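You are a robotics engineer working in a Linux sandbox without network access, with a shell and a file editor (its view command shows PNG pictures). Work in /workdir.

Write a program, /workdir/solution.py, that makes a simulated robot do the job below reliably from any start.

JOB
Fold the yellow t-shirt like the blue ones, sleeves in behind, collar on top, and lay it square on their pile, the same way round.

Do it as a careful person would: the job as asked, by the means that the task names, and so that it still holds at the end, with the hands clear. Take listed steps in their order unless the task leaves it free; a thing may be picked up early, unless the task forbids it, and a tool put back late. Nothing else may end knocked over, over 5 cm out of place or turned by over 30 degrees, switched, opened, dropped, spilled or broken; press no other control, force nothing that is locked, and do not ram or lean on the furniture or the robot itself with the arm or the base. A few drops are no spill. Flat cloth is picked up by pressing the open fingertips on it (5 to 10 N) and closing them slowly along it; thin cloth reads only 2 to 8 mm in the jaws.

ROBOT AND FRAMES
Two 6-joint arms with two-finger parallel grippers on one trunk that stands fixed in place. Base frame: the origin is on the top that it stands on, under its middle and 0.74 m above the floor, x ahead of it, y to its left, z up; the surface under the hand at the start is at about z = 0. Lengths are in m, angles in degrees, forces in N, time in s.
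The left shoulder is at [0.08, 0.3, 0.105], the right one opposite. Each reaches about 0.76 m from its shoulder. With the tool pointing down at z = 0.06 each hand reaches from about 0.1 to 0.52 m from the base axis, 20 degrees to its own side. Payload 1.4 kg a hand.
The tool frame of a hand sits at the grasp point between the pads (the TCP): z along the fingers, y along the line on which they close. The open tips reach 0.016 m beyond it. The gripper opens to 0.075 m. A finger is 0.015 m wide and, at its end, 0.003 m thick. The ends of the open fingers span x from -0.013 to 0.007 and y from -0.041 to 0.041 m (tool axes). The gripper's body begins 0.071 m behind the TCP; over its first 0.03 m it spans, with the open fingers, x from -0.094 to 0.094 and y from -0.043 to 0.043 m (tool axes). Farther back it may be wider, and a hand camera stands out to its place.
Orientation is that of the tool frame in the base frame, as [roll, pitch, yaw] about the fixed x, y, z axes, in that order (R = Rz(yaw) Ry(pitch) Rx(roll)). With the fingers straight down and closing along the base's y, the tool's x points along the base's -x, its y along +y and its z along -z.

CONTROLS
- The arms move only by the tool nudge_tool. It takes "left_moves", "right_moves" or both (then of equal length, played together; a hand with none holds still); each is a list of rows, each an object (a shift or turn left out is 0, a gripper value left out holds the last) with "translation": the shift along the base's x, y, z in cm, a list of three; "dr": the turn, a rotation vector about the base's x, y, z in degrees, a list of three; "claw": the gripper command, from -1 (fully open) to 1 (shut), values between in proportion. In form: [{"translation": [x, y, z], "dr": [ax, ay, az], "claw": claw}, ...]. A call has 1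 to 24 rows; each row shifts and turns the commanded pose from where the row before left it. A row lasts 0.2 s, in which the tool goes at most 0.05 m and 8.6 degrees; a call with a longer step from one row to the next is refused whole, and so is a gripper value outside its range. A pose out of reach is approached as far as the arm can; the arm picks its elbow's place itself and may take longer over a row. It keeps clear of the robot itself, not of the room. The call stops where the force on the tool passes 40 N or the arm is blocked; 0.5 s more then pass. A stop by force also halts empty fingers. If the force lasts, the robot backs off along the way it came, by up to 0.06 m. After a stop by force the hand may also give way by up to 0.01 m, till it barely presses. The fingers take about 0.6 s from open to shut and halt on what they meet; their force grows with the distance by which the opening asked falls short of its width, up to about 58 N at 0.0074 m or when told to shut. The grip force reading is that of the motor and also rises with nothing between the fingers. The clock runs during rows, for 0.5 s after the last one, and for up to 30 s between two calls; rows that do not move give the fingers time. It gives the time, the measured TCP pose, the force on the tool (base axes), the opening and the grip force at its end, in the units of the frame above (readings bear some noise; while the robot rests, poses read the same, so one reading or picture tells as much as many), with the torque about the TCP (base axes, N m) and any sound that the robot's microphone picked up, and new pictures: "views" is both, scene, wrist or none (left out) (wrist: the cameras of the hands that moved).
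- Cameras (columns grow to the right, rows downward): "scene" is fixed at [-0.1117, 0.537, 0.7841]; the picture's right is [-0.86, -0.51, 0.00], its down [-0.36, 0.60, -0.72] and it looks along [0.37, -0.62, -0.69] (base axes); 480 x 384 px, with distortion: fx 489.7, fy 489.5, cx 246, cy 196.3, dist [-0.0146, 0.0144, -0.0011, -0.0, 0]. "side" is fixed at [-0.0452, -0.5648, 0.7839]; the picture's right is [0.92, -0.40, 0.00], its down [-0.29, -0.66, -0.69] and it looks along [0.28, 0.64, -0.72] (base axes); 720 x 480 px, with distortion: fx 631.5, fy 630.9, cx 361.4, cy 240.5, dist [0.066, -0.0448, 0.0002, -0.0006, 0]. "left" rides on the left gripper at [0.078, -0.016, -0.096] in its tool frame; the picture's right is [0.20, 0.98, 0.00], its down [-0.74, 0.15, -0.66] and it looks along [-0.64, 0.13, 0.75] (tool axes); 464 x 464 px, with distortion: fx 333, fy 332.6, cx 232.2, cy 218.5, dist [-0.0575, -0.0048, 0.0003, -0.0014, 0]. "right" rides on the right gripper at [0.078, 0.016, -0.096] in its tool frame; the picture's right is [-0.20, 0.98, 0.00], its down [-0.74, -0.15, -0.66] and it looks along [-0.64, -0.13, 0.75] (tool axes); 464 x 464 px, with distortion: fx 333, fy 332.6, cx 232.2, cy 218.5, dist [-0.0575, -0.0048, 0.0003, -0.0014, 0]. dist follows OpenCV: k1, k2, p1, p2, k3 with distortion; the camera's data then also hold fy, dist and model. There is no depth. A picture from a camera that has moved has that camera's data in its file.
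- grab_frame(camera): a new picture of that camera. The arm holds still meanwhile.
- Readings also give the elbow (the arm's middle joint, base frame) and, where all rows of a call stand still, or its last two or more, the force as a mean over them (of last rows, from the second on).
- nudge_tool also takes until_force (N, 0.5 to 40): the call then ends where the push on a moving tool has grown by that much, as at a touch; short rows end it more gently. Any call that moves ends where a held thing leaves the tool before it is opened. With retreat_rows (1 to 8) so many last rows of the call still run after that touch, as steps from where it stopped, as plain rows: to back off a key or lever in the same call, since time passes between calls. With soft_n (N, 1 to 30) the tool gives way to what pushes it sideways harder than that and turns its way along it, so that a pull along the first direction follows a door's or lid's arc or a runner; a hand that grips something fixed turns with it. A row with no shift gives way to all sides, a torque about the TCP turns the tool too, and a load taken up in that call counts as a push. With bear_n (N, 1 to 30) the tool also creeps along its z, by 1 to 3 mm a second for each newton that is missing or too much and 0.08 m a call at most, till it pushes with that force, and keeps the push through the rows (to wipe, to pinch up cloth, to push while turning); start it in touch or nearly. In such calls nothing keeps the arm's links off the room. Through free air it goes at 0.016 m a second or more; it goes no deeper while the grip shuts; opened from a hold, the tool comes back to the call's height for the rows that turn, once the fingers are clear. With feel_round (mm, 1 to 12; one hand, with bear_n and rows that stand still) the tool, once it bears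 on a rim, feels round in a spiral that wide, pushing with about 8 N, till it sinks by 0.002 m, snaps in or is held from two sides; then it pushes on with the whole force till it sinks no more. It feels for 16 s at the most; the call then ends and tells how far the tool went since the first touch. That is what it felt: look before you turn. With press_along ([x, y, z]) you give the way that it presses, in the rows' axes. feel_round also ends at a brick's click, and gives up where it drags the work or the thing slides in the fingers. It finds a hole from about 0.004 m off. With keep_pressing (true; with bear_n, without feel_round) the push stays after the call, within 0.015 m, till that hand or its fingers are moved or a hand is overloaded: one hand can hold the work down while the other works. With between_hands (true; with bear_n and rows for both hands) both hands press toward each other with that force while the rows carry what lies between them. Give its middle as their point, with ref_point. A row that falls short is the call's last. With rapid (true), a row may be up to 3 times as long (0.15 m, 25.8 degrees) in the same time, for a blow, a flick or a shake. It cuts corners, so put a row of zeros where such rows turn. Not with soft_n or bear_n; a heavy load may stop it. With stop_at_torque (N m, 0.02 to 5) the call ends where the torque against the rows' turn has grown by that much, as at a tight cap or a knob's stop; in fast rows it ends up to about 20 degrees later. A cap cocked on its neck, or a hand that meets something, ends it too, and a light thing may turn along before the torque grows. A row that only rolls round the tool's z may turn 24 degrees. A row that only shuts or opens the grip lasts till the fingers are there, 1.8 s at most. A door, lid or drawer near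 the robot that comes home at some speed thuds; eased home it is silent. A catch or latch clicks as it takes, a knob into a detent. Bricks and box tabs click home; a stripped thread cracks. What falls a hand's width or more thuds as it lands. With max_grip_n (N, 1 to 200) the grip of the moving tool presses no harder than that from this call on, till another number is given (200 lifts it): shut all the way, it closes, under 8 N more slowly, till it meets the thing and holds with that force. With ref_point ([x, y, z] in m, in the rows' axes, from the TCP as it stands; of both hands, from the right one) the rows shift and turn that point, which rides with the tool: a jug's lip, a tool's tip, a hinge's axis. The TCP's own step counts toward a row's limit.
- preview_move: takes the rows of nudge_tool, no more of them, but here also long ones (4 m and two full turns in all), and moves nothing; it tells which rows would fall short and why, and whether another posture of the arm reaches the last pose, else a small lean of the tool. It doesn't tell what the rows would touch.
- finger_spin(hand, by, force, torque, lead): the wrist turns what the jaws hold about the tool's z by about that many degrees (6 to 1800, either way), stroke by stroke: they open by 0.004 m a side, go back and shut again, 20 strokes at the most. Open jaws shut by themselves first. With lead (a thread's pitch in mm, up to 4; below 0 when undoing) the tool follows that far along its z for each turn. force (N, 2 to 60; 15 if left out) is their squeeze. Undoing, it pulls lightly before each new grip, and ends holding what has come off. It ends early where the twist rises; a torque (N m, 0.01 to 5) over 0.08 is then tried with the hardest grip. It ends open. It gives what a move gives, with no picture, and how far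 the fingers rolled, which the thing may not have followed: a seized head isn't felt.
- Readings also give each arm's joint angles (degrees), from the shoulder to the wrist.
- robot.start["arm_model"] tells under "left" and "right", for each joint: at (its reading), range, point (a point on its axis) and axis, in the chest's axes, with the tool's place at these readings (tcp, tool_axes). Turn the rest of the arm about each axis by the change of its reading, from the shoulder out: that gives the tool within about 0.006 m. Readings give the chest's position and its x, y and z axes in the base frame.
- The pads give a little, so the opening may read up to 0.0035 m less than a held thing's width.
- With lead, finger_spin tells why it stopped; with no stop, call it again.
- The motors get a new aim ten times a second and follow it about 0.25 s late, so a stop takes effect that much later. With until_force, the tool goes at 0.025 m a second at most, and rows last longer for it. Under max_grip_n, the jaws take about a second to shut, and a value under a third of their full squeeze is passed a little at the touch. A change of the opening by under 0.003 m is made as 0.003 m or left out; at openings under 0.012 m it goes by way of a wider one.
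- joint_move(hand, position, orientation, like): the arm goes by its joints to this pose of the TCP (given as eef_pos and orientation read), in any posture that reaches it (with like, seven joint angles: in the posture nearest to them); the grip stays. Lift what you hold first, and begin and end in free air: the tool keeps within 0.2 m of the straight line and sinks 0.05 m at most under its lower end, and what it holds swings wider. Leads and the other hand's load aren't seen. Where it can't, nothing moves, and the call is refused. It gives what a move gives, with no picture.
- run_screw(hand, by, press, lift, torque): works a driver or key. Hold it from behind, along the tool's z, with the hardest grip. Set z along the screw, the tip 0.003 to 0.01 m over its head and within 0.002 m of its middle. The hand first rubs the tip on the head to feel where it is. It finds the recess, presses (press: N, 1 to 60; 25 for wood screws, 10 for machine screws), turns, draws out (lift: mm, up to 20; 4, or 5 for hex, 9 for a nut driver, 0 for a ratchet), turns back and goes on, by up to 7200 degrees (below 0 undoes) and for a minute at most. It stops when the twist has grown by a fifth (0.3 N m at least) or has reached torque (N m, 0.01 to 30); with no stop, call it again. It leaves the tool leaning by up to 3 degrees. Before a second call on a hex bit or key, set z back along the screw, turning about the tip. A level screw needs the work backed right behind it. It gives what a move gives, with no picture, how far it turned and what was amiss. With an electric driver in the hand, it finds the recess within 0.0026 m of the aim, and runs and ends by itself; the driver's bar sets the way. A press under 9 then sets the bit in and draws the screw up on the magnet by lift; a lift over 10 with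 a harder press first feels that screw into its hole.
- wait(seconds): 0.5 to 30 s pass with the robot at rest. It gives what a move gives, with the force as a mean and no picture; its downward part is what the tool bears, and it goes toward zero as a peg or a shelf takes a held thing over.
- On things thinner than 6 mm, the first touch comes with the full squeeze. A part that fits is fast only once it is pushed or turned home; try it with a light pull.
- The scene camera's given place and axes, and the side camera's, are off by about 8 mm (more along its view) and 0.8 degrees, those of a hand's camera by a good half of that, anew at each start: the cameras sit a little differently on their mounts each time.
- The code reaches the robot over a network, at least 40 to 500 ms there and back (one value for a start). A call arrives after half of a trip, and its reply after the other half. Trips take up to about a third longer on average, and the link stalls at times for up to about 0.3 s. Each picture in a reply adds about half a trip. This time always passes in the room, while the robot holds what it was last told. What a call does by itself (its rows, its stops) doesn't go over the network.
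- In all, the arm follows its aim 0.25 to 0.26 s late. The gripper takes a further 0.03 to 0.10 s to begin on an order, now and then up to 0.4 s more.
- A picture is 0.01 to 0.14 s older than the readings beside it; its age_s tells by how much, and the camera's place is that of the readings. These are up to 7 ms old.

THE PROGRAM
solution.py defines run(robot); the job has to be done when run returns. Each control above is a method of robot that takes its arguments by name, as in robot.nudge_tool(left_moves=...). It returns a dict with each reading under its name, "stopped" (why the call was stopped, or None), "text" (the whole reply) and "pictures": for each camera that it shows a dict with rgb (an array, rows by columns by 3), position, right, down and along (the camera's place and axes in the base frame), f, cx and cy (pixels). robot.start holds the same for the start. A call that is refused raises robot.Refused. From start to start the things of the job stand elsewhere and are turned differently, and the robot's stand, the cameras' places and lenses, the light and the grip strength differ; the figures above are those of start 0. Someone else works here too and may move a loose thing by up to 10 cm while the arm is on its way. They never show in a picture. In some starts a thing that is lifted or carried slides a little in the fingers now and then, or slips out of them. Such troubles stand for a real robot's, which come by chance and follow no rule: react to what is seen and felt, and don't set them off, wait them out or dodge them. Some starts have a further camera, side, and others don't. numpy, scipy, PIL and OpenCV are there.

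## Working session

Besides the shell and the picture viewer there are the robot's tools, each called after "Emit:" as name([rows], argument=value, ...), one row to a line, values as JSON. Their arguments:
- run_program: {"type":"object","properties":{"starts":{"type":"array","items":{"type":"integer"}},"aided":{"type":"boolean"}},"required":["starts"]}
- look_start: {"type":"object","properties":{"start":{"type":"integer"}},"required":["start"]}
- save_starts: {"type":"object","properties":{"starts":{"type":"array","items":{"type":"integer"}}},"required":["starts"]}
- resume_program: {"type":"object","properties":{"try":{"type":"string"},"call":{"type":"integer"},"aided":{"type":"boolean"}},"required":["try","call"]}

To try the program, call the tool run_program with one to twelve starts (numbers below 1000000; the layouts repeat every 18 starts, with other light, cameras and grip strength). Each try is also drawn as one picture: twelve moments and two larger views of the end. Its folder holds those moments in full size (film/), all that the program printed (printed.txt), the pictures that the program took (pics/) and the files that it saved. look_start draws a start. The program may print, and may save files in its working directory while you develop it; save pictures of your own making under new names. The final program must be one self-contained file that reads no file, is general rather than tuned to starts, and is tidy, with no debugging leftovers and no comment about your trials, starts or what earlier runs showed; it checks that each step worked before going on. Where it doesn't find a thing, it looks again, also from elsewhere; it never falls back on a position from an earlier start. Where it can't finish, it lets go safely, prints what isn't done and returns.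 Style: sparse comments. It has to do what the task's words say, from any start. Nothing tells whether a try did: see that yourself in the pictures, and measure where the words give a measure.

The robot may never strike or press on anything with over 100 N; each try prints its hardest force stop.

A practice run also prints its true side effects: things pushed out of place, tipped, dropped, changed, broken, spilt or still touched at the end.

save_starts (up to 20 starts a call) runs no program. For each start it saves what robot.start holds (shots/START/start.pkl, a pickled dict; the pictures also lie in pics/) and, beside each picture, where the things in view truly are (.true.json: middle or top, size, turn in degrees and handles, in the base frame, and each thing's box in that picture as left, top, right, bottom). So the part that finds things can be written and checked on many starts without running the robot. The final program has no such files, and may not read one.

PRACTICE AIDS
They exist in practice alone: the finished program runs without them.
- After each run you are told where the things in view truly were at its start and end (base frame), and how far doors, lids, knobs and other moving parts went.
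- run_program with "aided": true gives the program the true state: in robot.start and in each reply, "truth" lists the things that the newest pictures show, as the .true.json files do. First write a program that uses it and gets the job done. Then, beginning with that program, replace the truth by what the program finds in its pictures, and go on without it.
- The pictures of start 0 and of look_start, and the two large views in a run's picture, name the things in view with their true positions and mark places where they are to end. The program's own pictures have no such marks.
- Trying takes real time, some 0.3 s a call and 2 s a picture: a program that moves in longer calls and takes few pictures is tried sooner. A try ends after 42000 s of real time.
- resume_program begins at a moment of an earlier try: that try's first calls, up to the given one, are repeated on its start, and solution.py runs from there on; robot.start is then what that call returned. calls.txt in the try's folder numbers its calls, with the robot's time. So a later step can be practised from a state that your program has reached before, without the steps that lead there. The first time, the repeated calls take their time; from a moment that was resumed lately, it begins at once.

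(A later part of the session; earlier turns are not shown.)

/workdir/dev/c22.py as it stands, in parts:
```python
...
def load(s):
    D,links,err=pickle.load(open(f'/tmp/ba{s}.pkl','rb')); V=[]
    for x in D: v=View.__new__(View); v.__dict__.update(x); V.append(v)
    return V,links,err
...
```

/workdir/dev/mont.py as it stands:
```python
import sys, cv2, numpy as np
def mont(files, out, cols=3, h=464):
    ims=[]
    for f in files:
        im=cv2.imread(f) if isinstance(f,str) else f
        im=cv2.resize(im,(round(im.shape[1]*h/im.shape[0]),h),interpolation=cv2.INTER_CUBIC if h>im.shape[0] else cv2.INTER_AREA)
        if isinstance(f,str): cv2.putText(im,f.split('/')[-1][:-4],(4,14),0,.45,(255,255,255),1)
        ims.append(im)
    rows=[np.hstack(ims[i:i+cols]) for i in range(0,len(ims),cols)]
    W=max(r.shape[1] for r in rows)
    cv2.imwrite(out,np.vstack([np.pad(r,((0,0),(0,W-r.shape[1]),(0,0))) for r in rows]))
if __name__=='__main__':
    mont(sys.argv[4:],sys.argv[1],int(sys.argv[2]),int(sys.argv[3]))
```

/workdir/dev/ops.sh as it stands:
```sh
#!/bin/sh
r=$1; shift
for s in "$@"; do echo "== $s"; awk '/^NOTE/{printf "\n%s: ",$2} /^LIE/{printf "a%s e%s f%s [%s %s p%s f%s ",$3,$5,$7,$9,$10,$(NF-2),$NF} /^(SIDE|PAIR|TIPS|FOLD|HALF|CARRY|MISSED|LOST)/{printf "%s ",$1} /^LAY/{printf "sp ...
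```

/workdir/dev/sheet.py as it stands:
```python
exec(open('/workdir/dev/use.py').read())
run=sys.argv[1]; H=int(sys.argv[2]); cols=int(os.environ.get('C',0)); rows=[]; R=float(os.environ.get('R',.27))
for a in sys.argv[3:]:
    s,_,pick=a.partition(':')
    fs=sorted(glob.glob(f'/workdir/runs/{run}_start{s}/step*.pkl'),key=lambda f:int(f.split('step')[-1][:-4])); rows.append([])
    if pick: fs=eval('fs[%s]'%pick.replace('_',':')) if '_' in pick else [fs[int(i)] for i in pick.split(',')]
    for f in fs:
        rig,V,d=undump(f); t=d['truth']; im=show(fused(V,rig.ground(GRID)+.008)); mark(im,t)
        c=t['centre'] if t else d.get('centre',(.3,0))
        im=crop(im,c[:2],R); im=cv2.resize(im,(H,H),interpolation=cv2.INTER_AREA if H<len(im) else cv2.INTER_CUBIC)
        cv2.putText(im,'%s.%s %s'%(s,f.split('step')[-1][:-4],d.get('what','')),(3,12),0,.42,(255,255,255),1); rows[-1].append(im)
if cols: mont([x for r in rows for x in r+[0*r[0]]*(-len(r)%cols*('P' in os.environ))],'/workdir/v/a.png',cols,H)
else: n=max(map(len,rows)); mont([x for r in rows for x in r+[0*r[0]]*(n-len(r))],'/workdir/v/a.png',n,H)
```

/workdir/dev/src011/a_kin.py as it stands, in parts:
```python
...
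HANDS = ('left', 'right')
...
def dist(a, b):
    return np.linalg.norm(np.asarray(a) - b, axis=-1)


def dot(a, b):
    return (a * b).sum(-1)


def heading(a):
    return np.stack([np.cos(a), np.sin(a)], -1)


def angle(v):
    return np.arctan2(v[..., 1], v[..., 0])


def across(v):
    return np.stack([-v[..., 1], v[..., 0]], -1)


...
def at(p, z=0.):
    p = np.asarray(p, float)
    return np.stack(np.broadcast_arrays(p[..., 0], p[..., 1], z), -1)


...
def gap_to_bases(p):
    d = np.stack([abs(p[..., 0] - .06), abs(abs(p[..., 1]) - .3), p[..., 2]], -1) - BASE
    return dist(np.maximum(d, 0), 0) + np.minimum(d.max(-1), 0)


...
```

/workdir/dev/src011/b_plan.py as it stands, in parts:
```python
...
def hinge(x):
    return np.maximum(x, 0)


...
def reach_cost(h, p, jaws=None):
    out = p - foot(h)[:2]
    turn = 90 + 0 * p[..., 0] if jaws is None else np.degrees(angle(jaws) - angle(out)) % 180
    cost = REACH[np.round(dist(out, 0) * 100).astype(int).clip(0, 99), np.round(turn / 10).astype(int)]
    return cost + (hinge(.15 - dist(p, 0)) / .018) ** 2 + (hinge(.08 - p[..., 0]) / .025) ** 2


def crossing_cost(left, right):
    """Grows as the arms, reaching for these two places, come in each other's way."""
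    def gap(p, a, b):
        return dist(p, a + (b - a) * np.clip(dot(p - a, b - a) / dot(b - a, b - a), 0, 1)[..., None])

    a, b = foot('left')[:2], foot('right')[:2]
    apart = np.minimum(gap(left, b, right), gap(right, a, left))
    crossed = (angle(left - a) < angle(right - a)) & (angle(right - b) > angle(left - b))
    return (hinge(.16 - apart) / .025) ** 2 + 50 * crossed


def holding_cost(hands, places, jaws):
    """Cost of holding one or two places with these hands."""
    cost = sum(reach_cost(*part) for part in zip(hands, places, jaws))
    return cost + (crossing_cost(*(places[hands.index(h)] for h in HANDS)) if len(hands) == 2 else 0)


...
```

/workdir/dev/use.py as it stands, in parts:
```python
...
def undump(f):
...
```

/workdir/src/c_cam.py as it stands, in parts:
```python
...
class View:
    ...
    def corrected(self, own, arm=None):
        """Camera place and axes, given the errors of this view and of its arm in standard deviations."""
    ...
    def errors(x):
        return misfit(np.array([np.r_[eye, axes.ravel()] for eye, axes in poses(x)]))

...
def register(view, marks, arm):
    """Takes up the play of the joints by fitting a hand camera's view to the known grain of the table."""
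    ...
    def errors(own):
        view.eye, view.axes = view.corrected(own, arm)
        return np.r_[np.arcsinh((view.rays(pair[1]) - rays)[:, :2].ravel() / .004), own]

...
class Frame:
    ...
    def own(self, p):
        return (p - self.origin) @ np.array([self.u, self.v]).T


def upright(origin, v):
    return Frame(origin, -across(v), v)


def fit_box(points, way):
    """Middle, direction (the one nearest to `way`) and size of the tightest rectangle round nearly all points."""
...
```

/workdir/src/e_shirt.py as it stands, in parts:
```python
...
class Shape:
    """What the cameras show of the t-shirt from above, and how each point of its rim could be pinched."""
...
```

```bash
cd /workdir && ls runs/014_start8 | head; tail -5 runs/014_start8/log.txt; cat dev/use.py; dev/ops.sh 011 16 24 49 57 66 77 90 107 119 122 134 136; C=13 P=1 python3 dev/sheet.py 011 150 16 24 49 57 66 77
```

```text
calls.txt
film
film.png
log.txt
printed.txt
solution.py
Tue Dec 29 08:18:37 2026
resumed Tue Dec 29 08:20:18 2026 ['stopped', 'text', 'clock', 'left_eef_pos', 'left_orientation', 'left_wrist_force', 'left_torque', 'left_opening', 'left_grip_force', 'left_joint angles', 'left_elbow', 'left hand out of reach, approached as far as the arm can', 'right_eef_pos', 'right_orientation', 'right_wrist_force', 'right_torque', 'right_opening', 'right_grip_force', 'right_joint angles', 'right_elbow', 'chest position', 'chest axes', 'left hand would fall short', 'pictures', 'arm_model'] []
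import glob,sys,pickle,json,time,os
for f in sorted(glob.glob('/workdir/src/[a-y]*.py')): exec(compile(open(f).read(),f,'exec'))
sys.path.insert(0,'/workdir/dev')
from mont import mont
np.set_printoptions(suppress=True,linewidth=190,precision=3)
def show(im): return np.ascontiguousarray(im[::-1,::-1,::-1])
def px(p): return (np.array(GRID.shape[1::-1])-1-cells(p)[...,::-1]).round().astype(np.int32)
def edge(im,mask,col):
    cv2.drawContours(im,cv2.findContours(np.ascontiguousarray(mask[::-1,::-1]).astype(np.uint8),cv2.RETR_LIST,cv2.CHAIN_APPROX_NONE)[0],-1,col,1)
def truth(s):
    T={}
    for c in ('side','scene','left','right'):
        try:
            for t in json.load(open(f'/workdir/shots/{s}/pics/000_{c}.true.json'))['things']: T[(t['name'],tuple(t['centre']))]=t
        except Exception: pass
    return list(T.values())
def true_pile(s): return max([t for t in truth(s) if 'blue' in t['name']],key=lambda t:t['centre'][2])
def undump(f):
    d=pickle.load(open(f,'rb')); V=[]
    for x in d['views']:
        v=View.__new__(View); v.__dict__.update(x); v.rgb=cv2.imdecode(x['rgb'],1); v.open=np.unpackbits(x['open'])[:v.rgb[...,0].size].reshape(v.rgb.shape[:2]); V.append(v)
        if v.name in HANDS: v.backlash=backlash(v.name,v.joints)
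    rig=Rig.__new__(Rig); rig.errors=d['errors']; rig.table=np.unpackbits(d['table'])[:GRID[...,0].size].reshape(GRID.shape[:2])>0
    rig.pile=Pile.__new__(Pile); rig.pile.middle,rig.pile.way,rig.pile.size=d['pile']
    rig.clutter=np.unpackbits(d['clutter'])[:rig.table.size].reshape(rig.table.shape)>0 if 'clutter' in d else rig.table&False
    return rig,V,d
def fused(V,z):
    o=[v.overhead(z) for v in V]; w=[(cv2.distanceTransform(m.astype(np.uint8),2,3).clip(0,8)*(-unit(at(GRID)-v.eye)[...,2])**12)[...,None]**2 for (a,m),v in zip(o,V)]
    g=[110/np.median(a[m][:,1]) for a,m in o]
    return np.clip(sum(a*k*x for (a,m),k,x in zip(o,w,g))/(sum(w)+1e-12),0,255).astype(np.uint8)
def crop(im,c,r=.29):
    x,y=px(np.array(c)); n=int(r/CELL); im=np.pad(im,((n,n),(n,n),(0,0))); return np.ascontiguousarray(im[y:y+2*n,x:x+2*n])
def mark(im,t):
    if t:
        for p,col in zip(t['own_corners']+[t['neck']],[(0,0,255),(0,0,255),(255,0,0),(255,0,0),(0,160,0)]): cv2.circle(im,tuple(px(np.array(p)).tolist()),3,col,-1)
== 16

0: a0.026 e23.1 f0.44 0.918 0.909 p0 f0 span0.000 
1: a0.048 e13.8 f0.56 0.916 0.973 p0 f0 TIPS span0.410 pv pv 
2: a0.066 e8.0 f0.43 0.965 0.979 p0 f0 SIDE 
3: a0.096 e10.1 f0.06 0.923 0.972 p0 f-1 FOLD 
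4: FOLD 
5: HALF 
6: CARRY 
7: 
== 24

0: a0.023 e24.1 f0.48 0.995 0.914 p0 f0 span0.000 
1: a0.044 e14.4 f0.44 0.895 0.967 p0 f0 TIPS span0.000 
2: a0.050 e15.6 f0.45 0.976 0.931 p0 f0 TIPS span0.402 
3: a0.080 e8.8 f0.34 0.983 0.972 p0 f0 SIDE 
4: a0.088 e12.6 f0.17 0.943 0.984 p141 f1 TIPS span0.000 
5: a0.041 e17.1 f0.44 0.959 0.998 p0 f0 TIPS span0.425 
6: a0.078 e6.9 f0.35 0.976 0.978 p0 f0 SIDE 
7: a0.107 e5.0 f0.09 0.97 0.986 p318 f1 SIDE MISSED 
8: a0.106 e6.5 f0.04 0.967 0.954 p290 f1 SIDE MISSED 
9: a0.106 e6.1 f0.09 0.966 0.992 p293 f1 SIDE MISSED 
10: a0.105 e6.8 f0.09 0.965 0.976 p285 f1 SIDE MISSED 
11: a0.104 e6.8 f0.03 0.968 0.944 p270 f1 SIDE pv pv pv 
12: a0.099 e8.6 f0.88 0.956 0.991 p8 f1 SIDE 
== 49

0: a0.027 e23.6 f0.51 0.935 0.715 p0 f0 span0.000 
1: a0.041 e17.1 f0.56 0.941 0.902 p0 f0 TIPS span0.000 
2: a0.055 e15.6 f0.55 0.989 0.912 p211 f-1 TIPS span0.389 
3: a0.069 e9.7 f0.61 0.963 0.961 p128 f0 SIDE 
4: a0.114 e5.5 f0.00 0.983 0.975 p0 f-1 FOLD 
5: FOLD 
6: HALF 
7: CARRY 
8: 
== 57

0: a0.024 e24.1 f0.44 0.944 0.91 p0 f0 span0.000 
1: a0.044 e17.2 f0.55 0.953 0.921 p0 f0 TIPS span0.000 MISSED 
2: a0.037 e19.6 f0.56 0.953 0.906 p0 f0 TIPS span0.000 
3: a0.038 e18.4 f0.44 0.893 0.928 p0 f0 TIPS span0.360 
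4: a0.053 e12.4 f0.44 0.973 0.934 p0 f0 TIPS span0.000 
5: a0.027 e20.8 f0.56 0.943 0.943 p0 f0 TIPS span0.000 
6: a0.034 e19.5 f0.56 0.827 0.94 p0 f0 TIPS span0.382 
7: a0.067 e7.1 f0.38 0.99 0.95 p0 f0 SIDE 
8: a0.107 e6.8 f0.04 0.971 0.972 p369 f1 SIDE 
9: a0.094 e10.3 f0.10 0.946 0.97 p0 f-1 SIDE 
10: a0.107 e8.0 f0.05 0.947 0.981 p0 f-1 FOLD pv 
11: FOLD 
12: HALF 
== 66

0: a0.027 e23.4 f0.45 0.686 0.844 p0 f0 span0.000 pv pv pv MISSED 
1: a0.027 e23.7 f0.56 0.933 0.883 p0 f0 span0.000 
2: a0.048 e14.1 f0.44 0.941 0.936 p0 f0 TIPS span0.000 
3: a0.052 e14.2 f0.49 0.96 0.887 p182 f1 TIPS span0.411 
4: a0.051 e11.7 f0.45 0.96 0.888 p0 f0 TIPS span0.000 
5: a0.041 e17.5 f0.51 0.921 0.843 p0 f0 TIPS span0.000 
6: a0.040 e17.1 f0.44 0.929 0.911 p0 f0 TIPS span0.363 LOST 
7: a0.080 e10.5 f0.19 0.964 0.927 p190 f1 SIDE 
8: a0.105 e6.6 f0.05 0.973 0.951 p0 f-1 FOLD 
9: FOLD MISSED 
10: FOLD 
11: HALF 
12: CARRY 
== 77

0: a0.024 e24.4 f0.44 0.936 0.886 p0 f0 span0.000 
1: a0.045 e15.5 f0.56 0.931 0.96 p0 f0 TIPS span0.000 
2: a0.051 e12.2 f0.44 0.931 0.993 p0 f0 TIPS span0.388 pv 
3: a0.062 e9.8 f0.44 0.97 0.938 p0 f0 SIDE 
4: a0.098 e10.7 f0.06 0.934 0.968 p0 f-1 FOLD pv pv pv 
5: FOLD MISSED 
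6: FOLD 
7: HALF 
8: CARRY 
9: 
== 90

0: a0.027 e23.6 f0.55 0.712 0.851 p0 f0 span0.000 MISSED 
1: a0.025 e24.2 f0.56 0.919 0.907 p0 f0 span0.000 
2: a0.039 e17.9 f0.44 0.951 0.948 p0 f0 TIPS span0.000 
3: a0.046 e15.8 f0.56 0.962 0.899 p0 f0 TIPS span0.344 MISSED 
4: a0.047 e15.7 f0.55 0.957 0.909 p0 f0 TIPS span0.000 
5: a0.032 e20.5 f0.44 0.961 0.821 p0 f0 TIPS span0.000 
6: a0.045 e16.0 f0.56 0.952 0.92 p0 f0 TIPS span0.362 
7: a0.062 e7.5 f0.49 0.996 0.985 p0 f0 PAIR span0.272 
8: a0.081 e11.2 f0.34 1.009 1.004 p0 f0 SIDE MISSED 
9: a0.070 e12.9 f0.64 0.979 0.987 p0 f0 TIPS span0.000 
10: a0.042 e14.9 f0.44 0.928 0.931 p0 f0 TIPS span0.000 
11: a0.051 e13.6 f0.55 0.963 0.917 p244 f-1 TIPS span0.370 
12: a0.072 e8.0 f0.64 0.976 0.956 p264 f-1 SIDE 
== 107

0: a0.024 e24.2 f0.44 0.883 0.937 p0 f0 span0.000 
1: a0.054 e11.0 f0.48 0.955 0.954 p0 f0 TIPS span0.000 
2: a0.046 e17.1 f0.56 0.892 1.016 p0 f0 TIPS span0.425 pv pv pv MISSED 
3: a0.045 e17.2 f0.56 0.917 1.005 p0 f0 TIPS span0.425 pv pv pv 
4: a0.047 e13.6 f0.56 0.95 0.977 p0 f0 TIPS span0.000 
5: a0.034 e19.2 f0.44 0.922 0.966 p0 f0 TIPS span0.000 
6: a0.044 e15.6 f0.56 0.907 0.946 p0 f0 TIPS span0.374 
7: a0.037 e18.3 f0.56 0.954 0.91 p0 f0 TIPS span0.000 
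8: a0.040 e18.6 f0.49 0.91 0.898 p0 f0 TIPS span0.000 
9: a0.037 e18.5 f0.56 0.931 0.915 p0 f0 TIPS span0.374 
10: a0.051 e13.6 f0.56 0.977 0.931 p0 f0 TIPS span0.000 
11: a0.050 e14.8 f0.44 0.964 0.973 p0 f0 TIPS span0.000 
12: a0.035 e18.9 f0.56 0.917 0.97 p0 f0 TIPS span0.392 
== 119

0: a0.027 e22.9 f0.45 0.662 0.846 p0 f0 span0.000 
1: a0.044 e15.2 f0.56 0.895 0.984 p0 f0 TIPS span0.410 LOST 
2: a0.065 e10.4 f0.42 0.982 0.934 p0 f0 SIDE 
3: a0.104 e8.8 f0.05 0.97 0.939 p0 f-1 FOLD pv pv pv 
4: FOLD 
5: HALF 
6: CARRY 
7: 
== 122

0: a0.024 e23.8 f0.56 0.933 0.934 p0 f0 span0.000 
1: a0.046 e16.5 f0.47 0.959 0.895 p0 f0 TIPS span0.000 
2: a0.051 e15.8 f0.42 0.947 0.987 p0 f0 TIPS span0.425 pv pv 
3: a0.073 e10.5 f0.39 0.982 0.969 p0 f0 SIDE pv pv pv LOST 
4: a0.112 e6.4 f0.00 0.986 0.96 p227 f1 SIDE pv pv pv LOST 
5: a0.078 e14.4 f0.45 1.007 0.974 p0 f0 TIPS span0.000 
6: a0.045 e16.3 f0.45 1.001 0.917 p0 f0 TIPS span0.425 pv pv pv 
7: a0.083 e4.4 f0.30 0.991 1.004 p0 f0 SIDE pv pv pv LOST 
8: a0.104 e7.2 f0.05 0.982 0.968 p0 f-1 FOLD pv pv 
9: FOLD 
10: HALF pv pv pv MISSED 
11: HALF pv pv pv MISSED 
12: HALF 
== 134

0: a0.025 e23.8 f0.56 0.941 0.867 p0 f0 span0.000 
1: a0.059 e11.6 f0.56 0.976 0.988 p0 f0 TIPS span0.000 
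2: a0.044 e15.2 f0.56 0.899 0.992 p0 f0 TIPS span0.407 
3: a0.072 e6.9 f0.52 0.993 0.994 p0 f0 SIDE pv pv pv MISSED 
4: a0.072 e7.4 f0.52 0.995 0.989 p0 f0 SIDE pv pv pv MISSED 
5: a0.071 e7.7 f0.52 0.987 0.993 p0 f0 SIDE pv pv pv LOST 
6: a0.108 e7.6 f0.01 0.979 0.963 p189 f1 SIDE pv MISSED 
7: a0.108 e7.7 f0.03 0.965 0.978 p219 f1 SIDE pv pv pv MISSED 
8: a0.104 e8.5 f0.04 0.964 0.971 p242 f1 SIDE pv pv pv MISSED 
9: a0.103 e8.7 f0.05 0.969 0.973 p240 f1 SIDE pv pv pv MISSED 
10: a0.103 e8.7 f0.04 0.958 0.975 p222 f1 SIDE pv pv pv MISSED 
11: a0.103 e8.6 f0.05 0.969 0.975 p233 f1 SIDE pv pv pv MISSED 
12: a0.103 e8.7 f0.04 0.965 0.969 p229 f1 SIDE 
== 136

0: a0.026 e22.8 f0.44 0.961 0.896 p0 f0 span0.000 
1: a0.046 e14.0 f0.44 0.942 0.966 p0 f0 TIPS span0.000 
2: a0.053 e12.2 f0.58 0.952 0.944 p0 f0 TIPS span0.414 MISSED 
3: a0.053 e12.3 f0.58 0.957 0.942 p0 f0 TIPS span0.414 LOST 
4: a0.083 e6.6 f0.32 0.981 0.997 p0 f0 SIDE pv pv pv LOST 
5: a0.100 e8.1 f0.12 0.967 0.964 p0 f-1 SIDE pv pv pv 
6: a0.100 e7.7 f0.13 0.953 0.989 p0 f-1 SIDE pv pv pv 
7: a0.098 e10.0 f0.10 0.942 0.983 p0 f-1 SIDE pv pv pv 
8: a0.096 e12.1 f0.08 0.928 0.958 p0 f-1 TIPS span0.000 
9: a0.053 e15.4 f0.42 0.977 0.93 p0 f0 TIPS span0.425 pv LOST 
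10: a0.089 e7.3 f0.22 0.982 0.979 p231 f1 SIDE pv pv pv LOST 
11: a0.109 e6.5 f0.05 0.959 0.982 p0 f-1 FOLD pv pv pv LOST 
12: FOLD 
```

View /workdir/v/a.png

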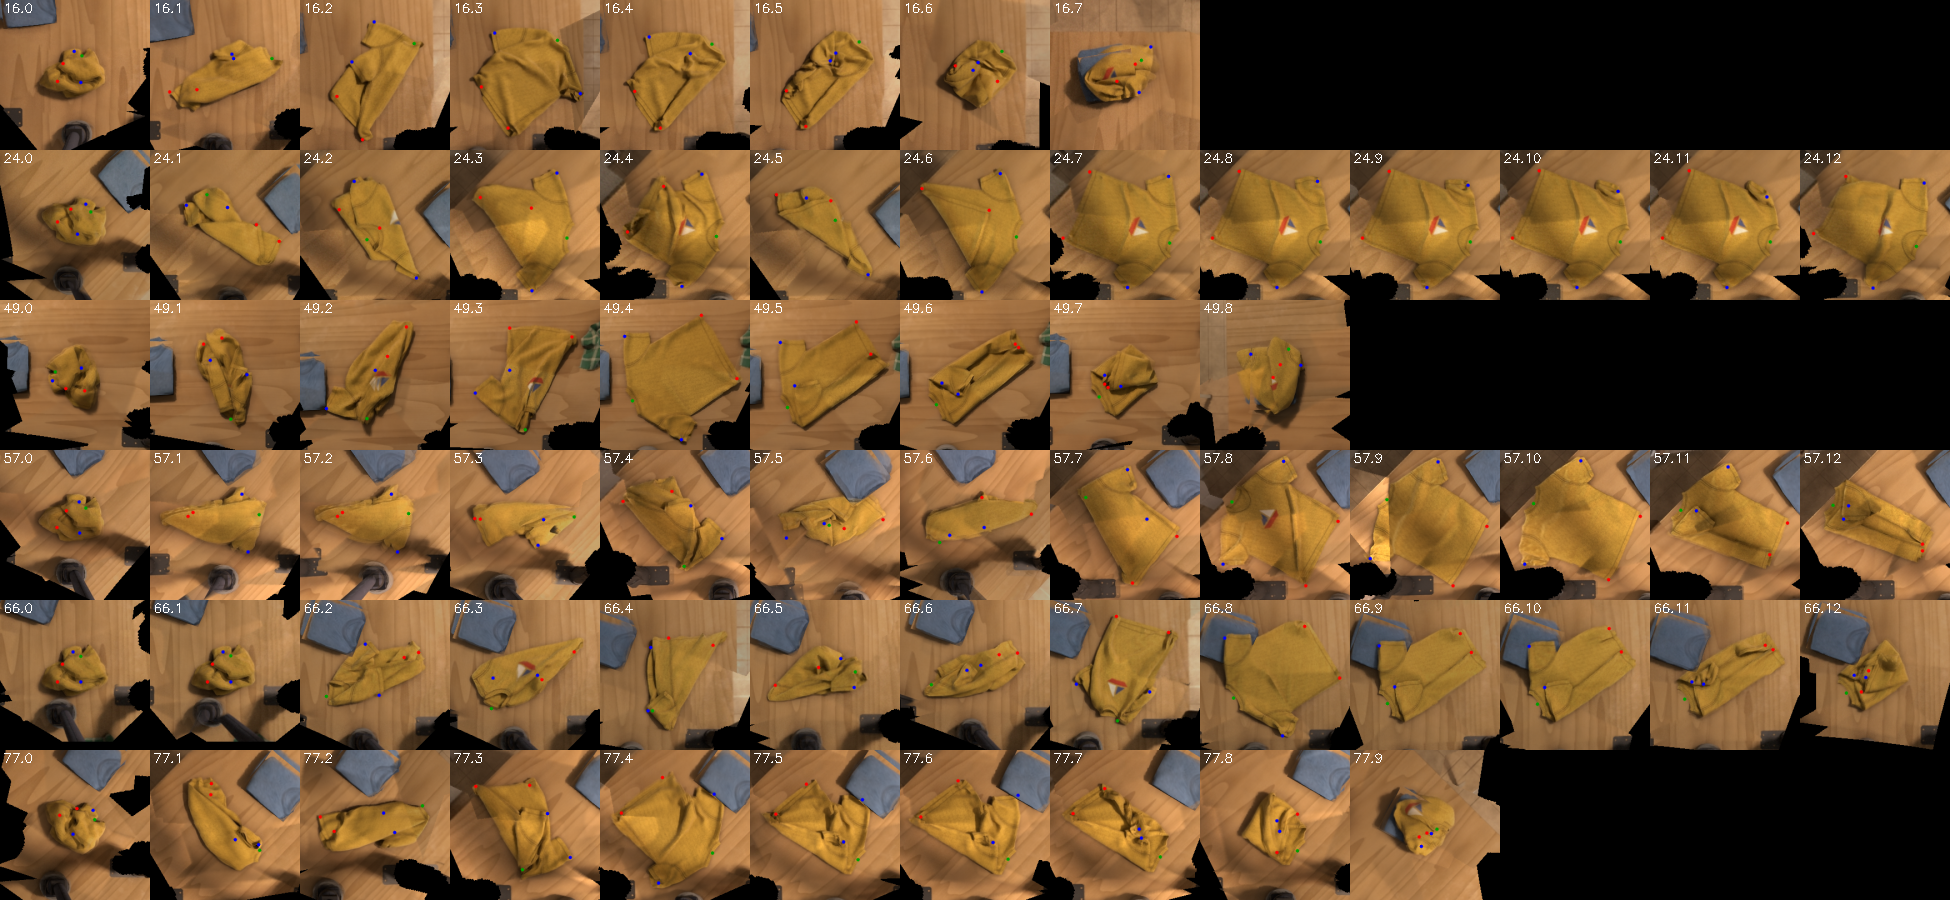

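```bash
cd /workdir && C=5 R=.25 python3 dev/sheet.py 011 330 119:3,4,5,6,7 122:8,9,10,12,13 49:4,5,6 57:11,12 && cp v/a.png v/b.png; grep -A3 -E "^(HALF|STRIP|CARRY|ON PILE)" runs/011_start119/log.txt | cut -c1-200 | head -40; ls runs/011_start122/*.pkl runs/011_start57/*.pkl | wc -l
```

```text
STRIP length 0.362 
 [[-0.074 -0.075 -0.078 -0.084 -0.085 -0.088 -0.089 -0.09  -0.09  -0.089 -0.09  -0.076]
 [ 0.077  0.078  0.08   0.083  0.085  0.086  0.086  0.086  0.089  0.091  0.089  0.082]]
HALF
handle {'left': (array([0.332, 0.292]), -121.0), 'right': (array([0.432, 0.218]), -121.0)} margin 0.012 cost 133 clear 0.011 miss [0.001 0.    0.    0.    0.001 0.001 0.001 0.    0.    0.    0.    0. 
  2226 + 15s t=185.8 n=24 l [0.319 0.289 0.109] F[-1 -1  2] op 0.0403 0 r [0.42  0.201 0.118] F[-4 -4 -1] op 0.0398 0 
  2241 +  7s t=187.6 n=5 l [0.321 0.29  0.047] F[-2  0  1] op 0.0403 0 r [0.422 0.204 0.056] F[4 5 2] op 0.0398 0 
--
STRIP length 0.185 
 [[-0.09  -0.096 -0.099 -0.098 -0.097 -0.095]
 [ 0.091  0.094  0.098  0.097  0.099  0.098]]
CARRY right cost 0.0 turn -145
handle {'right': (array([0.299, 0.1  ]), -125.0)} margin 0.012 cost 6 clear 0.040 miss [0. 0. 0. 0. 0. 0. 0. 0. 0. 0. 0. 0. 0. 0. 0. 0. 0. 0. 0. 0. 0.]
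  2605 + 15s t=217.2 n=24 l [0.276 0.367 0.305] F[-2  0 -1] op 0.0750 0 r [0.277 0.08  0.137] F[ 0 -2  0] op 0.0400 0 
  2620 +  9s t=218.8 n=4 l [0.271 0.398 0.304] F[-1  0  0] op 0.0750 0 r [0.29  0.101 0.056] F[-1 -4  0] op 0.0400 0 
--
STRIP length 0.196 
 [[-0.056 -0.079 -0.083 -0.085 -0.083 -0.075]
 [ 0.04   0.072  0.085  0.095  0.079  0.073]]
ON PILE [[-0.097 -0.093  0.073  0.083]
 [-0.077 -0.071  0.111  0.127]]
26Traceback (most recent call last):
  File "/workdir/dev/sheet.py", line 6, in <module>
    if pick: fs=eval('fs[%s]'%pick.replace('_',':')) if '_' in pick else [fs[int(i)] for i in pick.split(',')]
                                                                          ~~^^^^^^^^
IndexError: list index out of range
```

```bash
cd /workdir && C=5 R=.24 python3 dev/sheet.py 011 330 119:3,4,5,6,7 122:8,9,10,11,12 49:4,5,6 57:11,12
```

```text
(no output)
```

View /workdir/v/a.png

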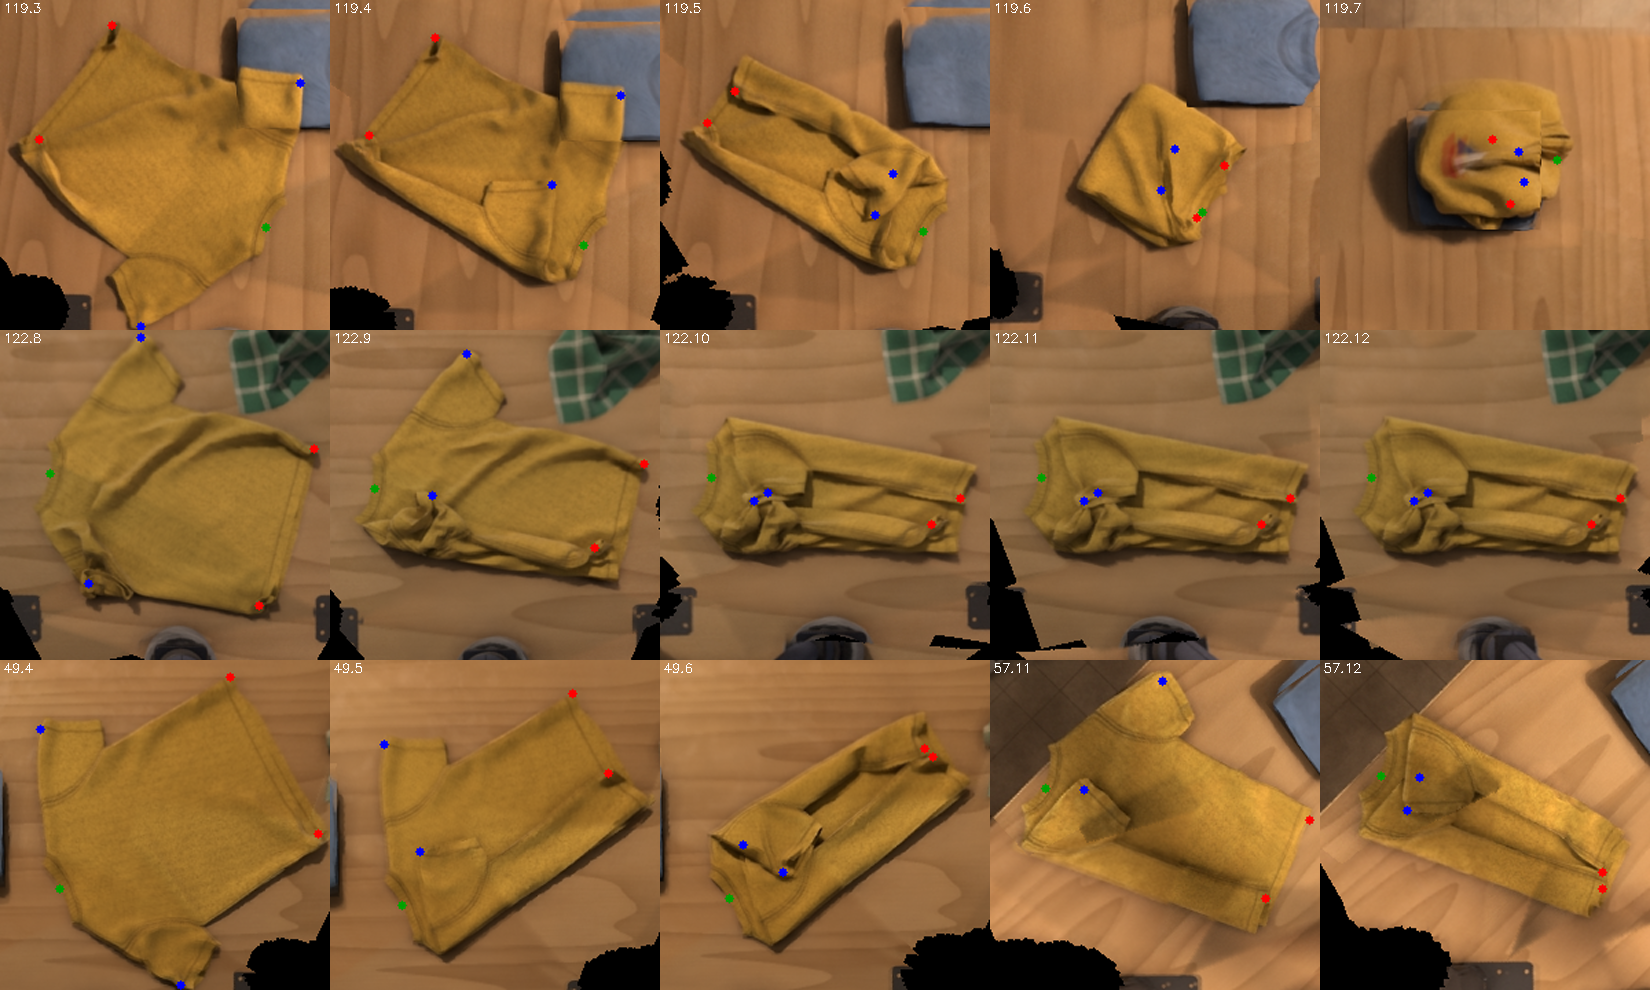

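```bash
cd /workdir && cat > dev/c27.py <<'E'
exec(open('/workdir/dev/use.py').read())
d='/workdir/runs/011_start119'
rig,V0,_=undump(d+'/step0.pkl')
for v in V0: v.eye,v.axes=v.corrected(np.zeros(6),rig.errors[v.name])
for v in V0[:2]: register(v,[np.concatenate(x) for x in zip(*map(landmarks,V0[2:]))],rig.errors[v.name])
marks=[np.concatenate(x) for x in zip(*map(landmarks,V0))]
ims=[]
for n,h in ((5,.01),(6,.02)):
    rig,V,D=undump(d+f'/step{n}.pkl')
    for v in V: v.eye,v.axes=v.corrected(np.zeros(6),rig.errors[v.name]); register(v,marks,rig.errors[v.name])
    for hh in (.005,.01,.015,.02,.03):
        S=Shape(rig,V,hh); m,w,sz=fit_box(S.points,heading(np.radians(-121))); print(n,hh,m,np.degrees(angle(w)),sz,S.area/sz.prod(),S.wrinkles)
    S=Shape(rig,V,h)
    if n==5: m,w,sz=fit_box(S.points,heading(np.radians(-121))); F=upright(m-w*sz[1]/2,w)
    t=D['truth']; print(t); print('own',F.own(np.array(t['own_corners'])[:,:2]),F.own(np.array(t['neck'])[:2]),'released',F.own(np.array(D['released'])), np.percentile(F.own(S.points),(0,100),axis=0))
print(F.own(np.array([[.332,.292],[.432,.218]])))
E
python3 dev/c27.py; grep NOTE runs/011_start{119,49,57,122}/log.txt | awk '{print $1,$2,$(NF-1),$NF}' | sed 's/runs.011_start//;s/.log.txt:NOTE//' | tr '\n' ';'; sed -n '/^HALF/,/^NOTE/p' runs/011_start119/log.txt | cut -c1-190
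```

```text
5 0.005 [0.288 0.099] -122.0 [0.175 0.365] 0.982646911562376 0.09644135819931839
5 0.01 [0.287 0.098] -121.5 [0.173 0.36 ] 0.9819846411067804 0.09683617361535587
5 0.015 [0.285 0.097] -122.0 [0.172 0.355] 0.9810910740690115 0.09729030054229143
5 0.02 [0.283 0.096] -121.5 [0.169 0.349] 0.9803303409478622 0.09807835362892783
5 0.03 [0.28  0.093] -121.0 [0.165 0.338] 0.9795482454064874 0.09947419948505251
{'name': 'yellow t-shirt', 'centre': [0.282, 0.093, 0.008], 'corners': [[0.327, 0.305, 0.002], [0.134, -0.004, 0.007], [0.262, -0.08, 0.008], [0.441, 0.213, 0.012]], 'top_z': 0.035, 'own_corners': [[0.343, 0.265, 0.014], [0.39, 0.227, 0.018], [0.211, 0.023, 0.021], [0.271, -0.004, 0.009]], 'lies_open': 0.53, 'neck': [0.185, -0.047, 0.002]}
own [[ 0.039  0.009]
 [-0.021  0.017]
 [ 0.025  0.284]
 [-0.04   0.276]] [0.011 0.357] released [[-0.045  0.033]
 [ 0.025  0.287]] [[-0.093 -0.016]
 [ 0.093  0.369]]
6 0.005 [0.246 0.024] -121.5 [0.193 0.178] 0.9923182127894453 0.0864789145459638
6 0.01 [0.245 0.023] -121.5 [0.192 0.175] 0.9923569452344926 0.08638495329116083
6 0.015 [0.244 0.023] -121.5 [0.192 0.172] 0.9914394804808166 0.08612371671931408
6 0.02 [0.244 0.023] -121.0 [0.19  0.168] 0.9923883408185995 0.08534015741699799
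6 0.03 [0.243 0.023] -120.00000000000001 [0.186 0.162] 0.9861905708721633 0.08488792075679628
{'name': 'yellow t-shirt', 'centre': [0.251, 0.033, 0.012], 'corners': [[0.217, 0.144, 0.018], [0.138, -0.017, 0.002], [0.272, -0.092, 0.011], [0.366, 0.058, 0.017]], 'top_z': 0.037, 'own_corners': [[0.173, -0.026, 0.004], [0.251, -0.066, 0.009], [0.213, 0.027, 0.016], [0.273, 0.005, 0.007]], 'lies_open': 0.29, 'neck': [0.183, -0.035, 0.002]}
own [[ 0.032  0.346]
 [-0.056  0.339]
 [ 0.025  0.28 ]
 [-0.037  0.267]] [0.019 0.348] released [[ 0.06   0.315]
 [-0.064  0.303]] [[-0.103  0.175]
 [ 0.098  0.361]]
[[ 0.062 -0.009]
 [-0.061  0.002]]
119 0 (0.23, 0.082);119 1 (0.39, 0.045);119 2 (0.57, 0.035);119 3 (0.88, 0.054);119 4 (0.71, 0.054);119 5 (0.53, 0.035);119 6 (0.29, 0.037);119 7 (0.25, 0.093);49 0 (0.23, 0.082);49 1 (0.36, 0.043);49 2 (0.49, 0.044);49 3 (0.61, 0.03);49 4 (0.97, 0.022);49 5 (0.72, 0.026);49 6 (0.52, 0.027);49 7 (0.31, 0.055);49 8 (0.33, 0.083);57 0 (0.23, 0.082);57 1 (0.42, 0.046);57 2 (0.43, 0.043);57 3 (0.37, 0.044);57 4 (0.52, 0.041);57 5 (0.38, 0.062);57 6 (0.36, 0.046);57 7 (0.64, 0.026);57 8 (0.95, 0.023);57 9 (0.94, 0.022);57 10 (0.95, 0.023);57 11 (0.75, 0.02);57 12 (0.53, 0.029);122 0 (0.23, 0.082);122 1 (0.41, 0.041);122 2 (0.44, 0.04);122 3 (0.64, 0.029);122 4 (0.95, 0.025);122 5 (0.68, 0.033);122 6 (0.4, 0.041);122 7 (0.72, 0.025);122 8 (0.88, 0.033);122 9 (0.7, 0.039);122 10 (0.51, 0.037);122 11 (0.51, 0.037);122 12 (0.51, 0.037);HALF
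handle {'left': (array([0.332, 0.292]), -121.0), 'right': (array([0.432, 0.218]), -121.0)} margin 0.012 cost 133 clear 0.011 miss [0.001 0.    0.    0.    0.001 0.001 0.001 0.    0.    0.   
  2226 + 15s t=185.8 n=24 l [0.319 0.289 0.109] F[-1 -1  2] op 0.0403 0 r [0.42  0.201 0.118] F[-4 -4 -1] op 0.0398 0 
  2241 +  7s t=187.6 n=5 l [0.321 0.29  0.047] F[-2  0  1] op 0.0403 0 r [0.422 0.204 0.056] F[4 5 2] op 0.0398 0 
  2248 +103s t=191.3 n=14 l [0.321 0.288 0.031] F[ 1  0 -2] op 0.0034 59 r [0.422 0.208 0.037] F[6 8 1] op 0.0028 59 
  2351 +162s t=197.2 n=24 l [0.159 0.024 0.036] F[1 1 1] op 0.0400 0 r [ 0.276 -0.04   0.038] F[3 4 0] op 0.0398 0 
  2513 + 59s t=199.4 n=6 l [ 0.131 -0.023  0.116] F[ 1  0 -3] op 0.0400 0 r [ 0.25  -0.089  0.127] F[-1 -1 -2] op 0.0398 0 
  2571 + 15s t=205.3 n=24 l [0.226 0.074 0.325] F[ 0 -1 -1] op 0.0750 0 r [ 0.227 -0.048  0.32 ] F[ 0  1 -1] op 0.0750 0 
  2586 +  6s t=207.1 n=5 l [0.222 0.108 0.369] F[ 0 -1 -1] op 0.0750 0 r [ 0.248 -0.045  0.377] F[ 0  0 -3] op 0.0750 0 
  2593 +  7s t=209.7 n=4 l [0.123 0.112 0.399] F[ 0  0 -1] op 0.0750 0 r [ 0.085 -0.047  0.419] F[2 0 1] op 0.0750 0 
NOTE 6 views 4 hidden 0 cpu 24 (0.29, 0.037)
```

```bash
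cd /workdir && python3 - <<'E'
import re
p='src/b_plan.py'; s=open(p).read()
s=s.replace("""    return cost + (hinge(.15 - dist(p, 0)) / .018) ** 2 + (hinge(.08 - p[..., 0]) / .025) ** 2
""","""    cramped = hinge(.15 - dist(p, 0)) / .018, hinge(.08 - p[..., 0]) / .025, hinge(.065 - gap_to_bases(at(p))) / .01
    return cost + sum(c ** 2 for c in cramped)
""")
s=s.replace("np.clip(dot(p - a, b - a) / dot(b - a, b - a), 0, 1)","np.clip(dot(p - a, b - a) / (dot(b - a, b - a) + 1e-9), 0, 1)")
s=s.replace("return (hinge(.16 - apart) / .025) ** 2 + 50 * crossed","return (hinge(np.clip(.75 * dist(left, right), .08, .16) - apart) / .015) ** 2 + 50 * crossed")
open(p,'w').write(s)
E
ls /tmp/pair*.npy; cat > dev/c28.py <<'E'
exec(open('/workdir/dev/use.py').read())
D=np.vstack([np.load('/tmp/pair%d.npy'%i) for i in (0,1)])
for a in np.unique(D[:,2]):
    print('a',a)
    for x in np.unique(D[:,0])[::-1]:
        d=D[(D[:,2]==a)&(D[:,0]==x)]; u=heading(np.radians(a)); c=d[:,:2]
        m=holding_cost(HANDS,[c+.068*u,c-.068*u],[across(u)]*2)
        print('%.2f'%x,' '.join('%3d'%r for r in np.minimum(d[:,3],999)),' | ',' '.join('%3d'%r for r in np.minimum(m,999)))
E
python3 dev/c28.py
```

```text
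/tmp/pair0.npy
/tmp/pair1.npy
a -20.0
0.56 999 594 204 118 175 137 114 140 328 614 999 999 999  |  161 133 115 110 111  42  47  49  60  78 102 132 177
0.52 999 342 108  73  93  83  78 106 124 335 775 999 999  |  146 122 108 103  46  34  29  37  45  59  80 106 147
0.48 736 201  77  53  58  57  56  59  72 150 419 999 999  |  132 112 102 102  41  30  22  20  33  44  60  90 128
0.44 473 127  53  42  34  31  37  44  57  82 225 672 999  |  120 103  97  94  37  26  18  14  15  31  49  75 103
0.40 314  82  45  34  24  16  22  30  45  63 121 392 999  |  114  96  94  96  33  22  15  10   9  23  34  57  87
0.36 221  62  42  31  15   9  14  23  35  53  76 238 824  |  103  93  93  43  28  18  12   7   5   8  26  46  73
0.32 165  57  42  27  13   6  10  11  27  44  63 146 540  |   98  87  95  39  23  14   8   5   3   4  20  36  67
0.28 141  58  42  31  15   3   4   7  15  37  58 107 363  |   93  86  93  33  19  10   5   3   1   1   8  29  56
0.24 146  90  59  41  12   2   2   6   7  31  51 117 264  |   88  85  96  27  13   7   3   1   0   0   4  28  57
0.20 297 302 247  57   7   0   0   7   8  24  83 199 294  |  102 101  57  34  13   3   1   0   0  10  20  60 100
0.16 999 843 428 313   6   0   3  26   4  28 412 792 681  |  144 150  96  74  13   3   8   6   0  20  74 182 179
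0.12 999 999 931 487   8   0 113  79   2  25 663 999 999  |  190 218 147  88  11   8  25  22   5  21 131 249 259
a 2.0
0.56 999 322 105  71 110  68  73  89 164 377 999 999 999  |  174  98  63  39  18  14  22  28  37  55  79 109 153
0.52 644 180  70  59  36  39  56  65  84 184 494 999 999  |  159  83  55  27  14   8   7  19  25  40  60  93 125
0.48 386 100  46  42  28  27  42  50  65  94 252 767 999  |  146  74  46  20  12   6   3   3  17  28  50  73 109
0.44 239  61  30  31  27  17  29  38  53  65 134 417 999  |  134  67  35  18  10   5   2   1   4  19  36  60  93
0.40 153  38  18  11   6   8   9  28  43  55  78 236 810  |  123  64  30  16   8   3   1   0   1  10  25  45  73
0.36 103  31  15   5   2   4   5   9  22  46  61 138 489  |  117  59  27  14   6   2   0   0   0   2  19  36  60
0.32  75  33  14   3   0   0   2   3  16  27  53  91 307  |  111  57  25  11   4   1   0   0   0   1  14  28  50
0.28  71  39  23   3   0   0   0   2   5  18  47  74 204  |  102  56  23   9   3   0   0   0   0   0   5  23  45
0.24 100  84  30   7   0   0   0   0   1  28  46  78 146  |   99  54  20   7   1   0   0   0   0   1   5  35  38
0.20 358 405  69  22   0   0   5   0   0  51 127 233 181  |  110  72  35  22   0   0   0   0   0  19  32 114  56
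0.16 923 999 362 116   1   1  10   0   0  97 662 860 416  |  156 123  82  43   0   5  10   4   0  49 106 188 133
0.12 999 999 703 116   0  39 130  23   0 164 693 999 713  |  199 169 125  43   2  17  30  15   3  51 172 236 196
a 24.0
0.56 698 199  60  46  46  49  54  62  95 223 581 999 999  |   93  57  32  10   3   2   6  19  32  45  66  93 134
0.52 389  96  37  32  34  37  43  50  61 105 282 822 999  |   81  48  26   5   1   0   1   7  19  32  50  73 109
0.48 217  45  23  24  16  17  21  29  49  63 143 426 999  |   71  41  11   3   0   0   0   1   7  22  36  60  93
0.44 121  26  14   8   5   5  12  17  37  49  76 228 757  |   63  32   8   2   0   0   0   0   2  14  28  45  73
0.40  67  16   7   2   1   2   2  12  26  38  54 125 433  |   56  30   6   2   0   0   0   0   1   7  19  36  60
0.36  41  13   3   0   0   0   0   2  15  28  42  73 256  |   55  19   6   1   0   0   0   0   0   2  14  28  50
0.32  30  11   1   0   0   0   0   0   4  12  33  52 158  |   51  18   5   0   0   0   0   0   0   0  11  22  40
0.28  34  15   1   0   0   0   0   0   0  10  20  41 100  |   52  17   5   0   0   0   0   0   0   0   5  17  32
0.24  73  31   4   0   0   0   0   0   0   7  24  40  67  |   54  17   4   0   0   0   0   0   0   1   7  15  29
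0.20 225 175  26   2   1   2   0   0   1  21 112 128  61  |   75  33  17   7   0   0   0   0   5  17  77  48  37
0.16 999 324 226   2   2   6   0   0  10 315 711 558 199  |  161  81  62  15   0   6   7   1  12  65 141 140  83
0.12 999 964 513   5   1  85  87   0  10 505 999 999 592  |  218 157 102  16   5  22  23   7  13 101 235 238 127
a 46.0
0.56 545 155  47  29  23  34  38  45  57 114 300 852 999  |   69  41  25   7   1   2   3  14  22  36  55  79 109
0.52 281  56  17  16  12  20  25  32  40  58 142 423 999  |   58  33  17   2   0   0   1  10  14  25  40  60  86
0.48 147  23  10   3   2   5   7  11  28  39  69 214 702  |   48  26   4   0   0   0   0   0  10  16  28  45  73
0.44  70  13   5   1   0   0   1   5   9  27  42 108 383  |   40  18   1   0   0   0   0   0   2  11  19  36  60
0.40  32   8   2   0   0   0   0   0   3  18  30  58 214  |   33   6   0   0   0   0   0   0   0   5  14  25  45
0.36  18   6   0   0   0   0   0   0   0  10  21  37 121  |   28   4   0   0   0   0   0   0   0   0  10  19  36
0.32  14   4   0   0   0   0   0   0   0   4  13  26  69  |   26   3   0   0   0   0   0   0   0   0   2  14  28
0.28  12   3   0   0   0   0   0   0   0   0   8  19  43  |   26   3   0   0   0   0   0   0   0   0   1   7  25
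0.24  18   3   0   0   0   0   0   0   6   4   2  14  30  |   21   3   0   0   0   0   0   0   0   1   2   4  19
0.20 115  30   1   0   0   0   0   0   7  21  45  21  24  |   28   9   5   0   0   0   0   0   5  10  17  10  22
0.16 270 302  76   1   2   0   0   0  50 108 391 202  87  |   70  46  39   3   0   4   2   0  32  71 119  76  55
0.12 884 715 197   2   7  59   7   0  83 536 999 740 133  |  155 120  64   5   8  18  12   1  33 143 213 183  70
a 68.0
0.56 569 155  36  18  12   9  10  23  31  51 144 434 999  |   67  45  25   8   1   2   5  10  17  25  40  60  93
0.52 281  56  14   6   3   2   3  13  19  29  61 208 691  |   55  32  19   2   0   0   0   0  10  16  28  45  73
0.48 139  20   8   2   0   0   0   4  10  18  31  96 360  |   45  25   4   0   0   0   0   0   1   7  19  36  55
0.44  62  12   4   0   0   0   0   0   0   6  20  44 190  |   32  16   1   0   0   0   0   0   0   2  14  25  45
0.40  26   8   2   0   0   0   0   0   0   0  12  25  98  |   25   4   0   0   0   0   0   0   0   0   3  19  36
0.36  14   5   0   0   0   0   0   0   0   0   4  17  49  |   22   2   0   0   0   0   0   0   0   0   1  10  28
0.32  11   3   0   0   0   0   0   0   0   0   3  11  27  |   17   1   0   0   0   0   0   0   0   0   0   3  22
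0.28   8   1   0   0   0   0   0   0   0   0   1   7  19  |    7   0   0   0   0   0   0   0   0   0   0   1  19
0.24   7   1   0   0   0   0   0   0   0   0   0   4  14  |    6   0   0   0   0   0   0   0   0   0   0   0   8
0.20  19   0   0   0   0   0   0   1   3   5   4   2  10  |    7   0   0   0   0   0   0   0   0   1   2   1   5
0.16  79  65  13   0   0   0   0   5  17  48 134  43  14  |   28  18  17   1   0   0   0   0  18  29  52  21  20
0.12 439 229 104   8   0   0   0   3 138 325 749 285  57  |   99  81  60  13  14   9   4   1  54 123 180 110  55
a 90.0
0.56 785 234  62  22  13   5   1   5  13  22  62 234 785  |   73  50  32  19   3   1   1   1   3  19  32  50  73
0.52 396 101  24  13   6   0   0   0   6  13  24 101 396  |   60  36  22   6   1   0   0   0   1   6  22  36  60
0.48 200  39  14   6   2   0   0   0   2   6  14  39 200  |   50  28   8   1   0   0   0   0   0   1   8  28  50
0.44  97  18   8   2   0   0   0   0   0   2   8  18  97  |   36  19   3   0   0   0   0   0   0   0   3  19  36
0.40  43  12   4   0   0   0   0   0   0   0   4  12  43  |   28   8   0   0   0   0   0   0   0   0   0   8  28
0.36  20   7   1   0   0   0   0   0   0   0   1   7  20  |   22   3   0   0   0   0   0   0   0   0   0   3  22
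0.32  14   4   0   0   0   0   0   0   0   0   0   4  14  |   19   1   0   0   0   0   0   0   0   0   0   1  19
0.28  10   2   0   0   0   0   0   0   0   0   0   2  10  |    7   0   0   0   0   0   0   0   0   0   0   0   7
0.24   7   1   0   0   0   0   0   0   0   0   0   1   7  |    4   0   0   0   0   0   0   0   0   0   0   0   4
0.20   6   0   0   0   0   0   1   0   0   0   0   0   6  |    3   0   1   0   0   0   0   0   0   0   1   0   3
0.16  33   2   6   7   0   1   2   1   0   7   6   2  31  |    8   6   9   4   2   0   0   0   2   4   9   6   8
0.12  98 114 289 117  35   5   4   5  35 117 289 117  98  |   70  73 114  51  33   4   0   4  33  51 114  73  70
```

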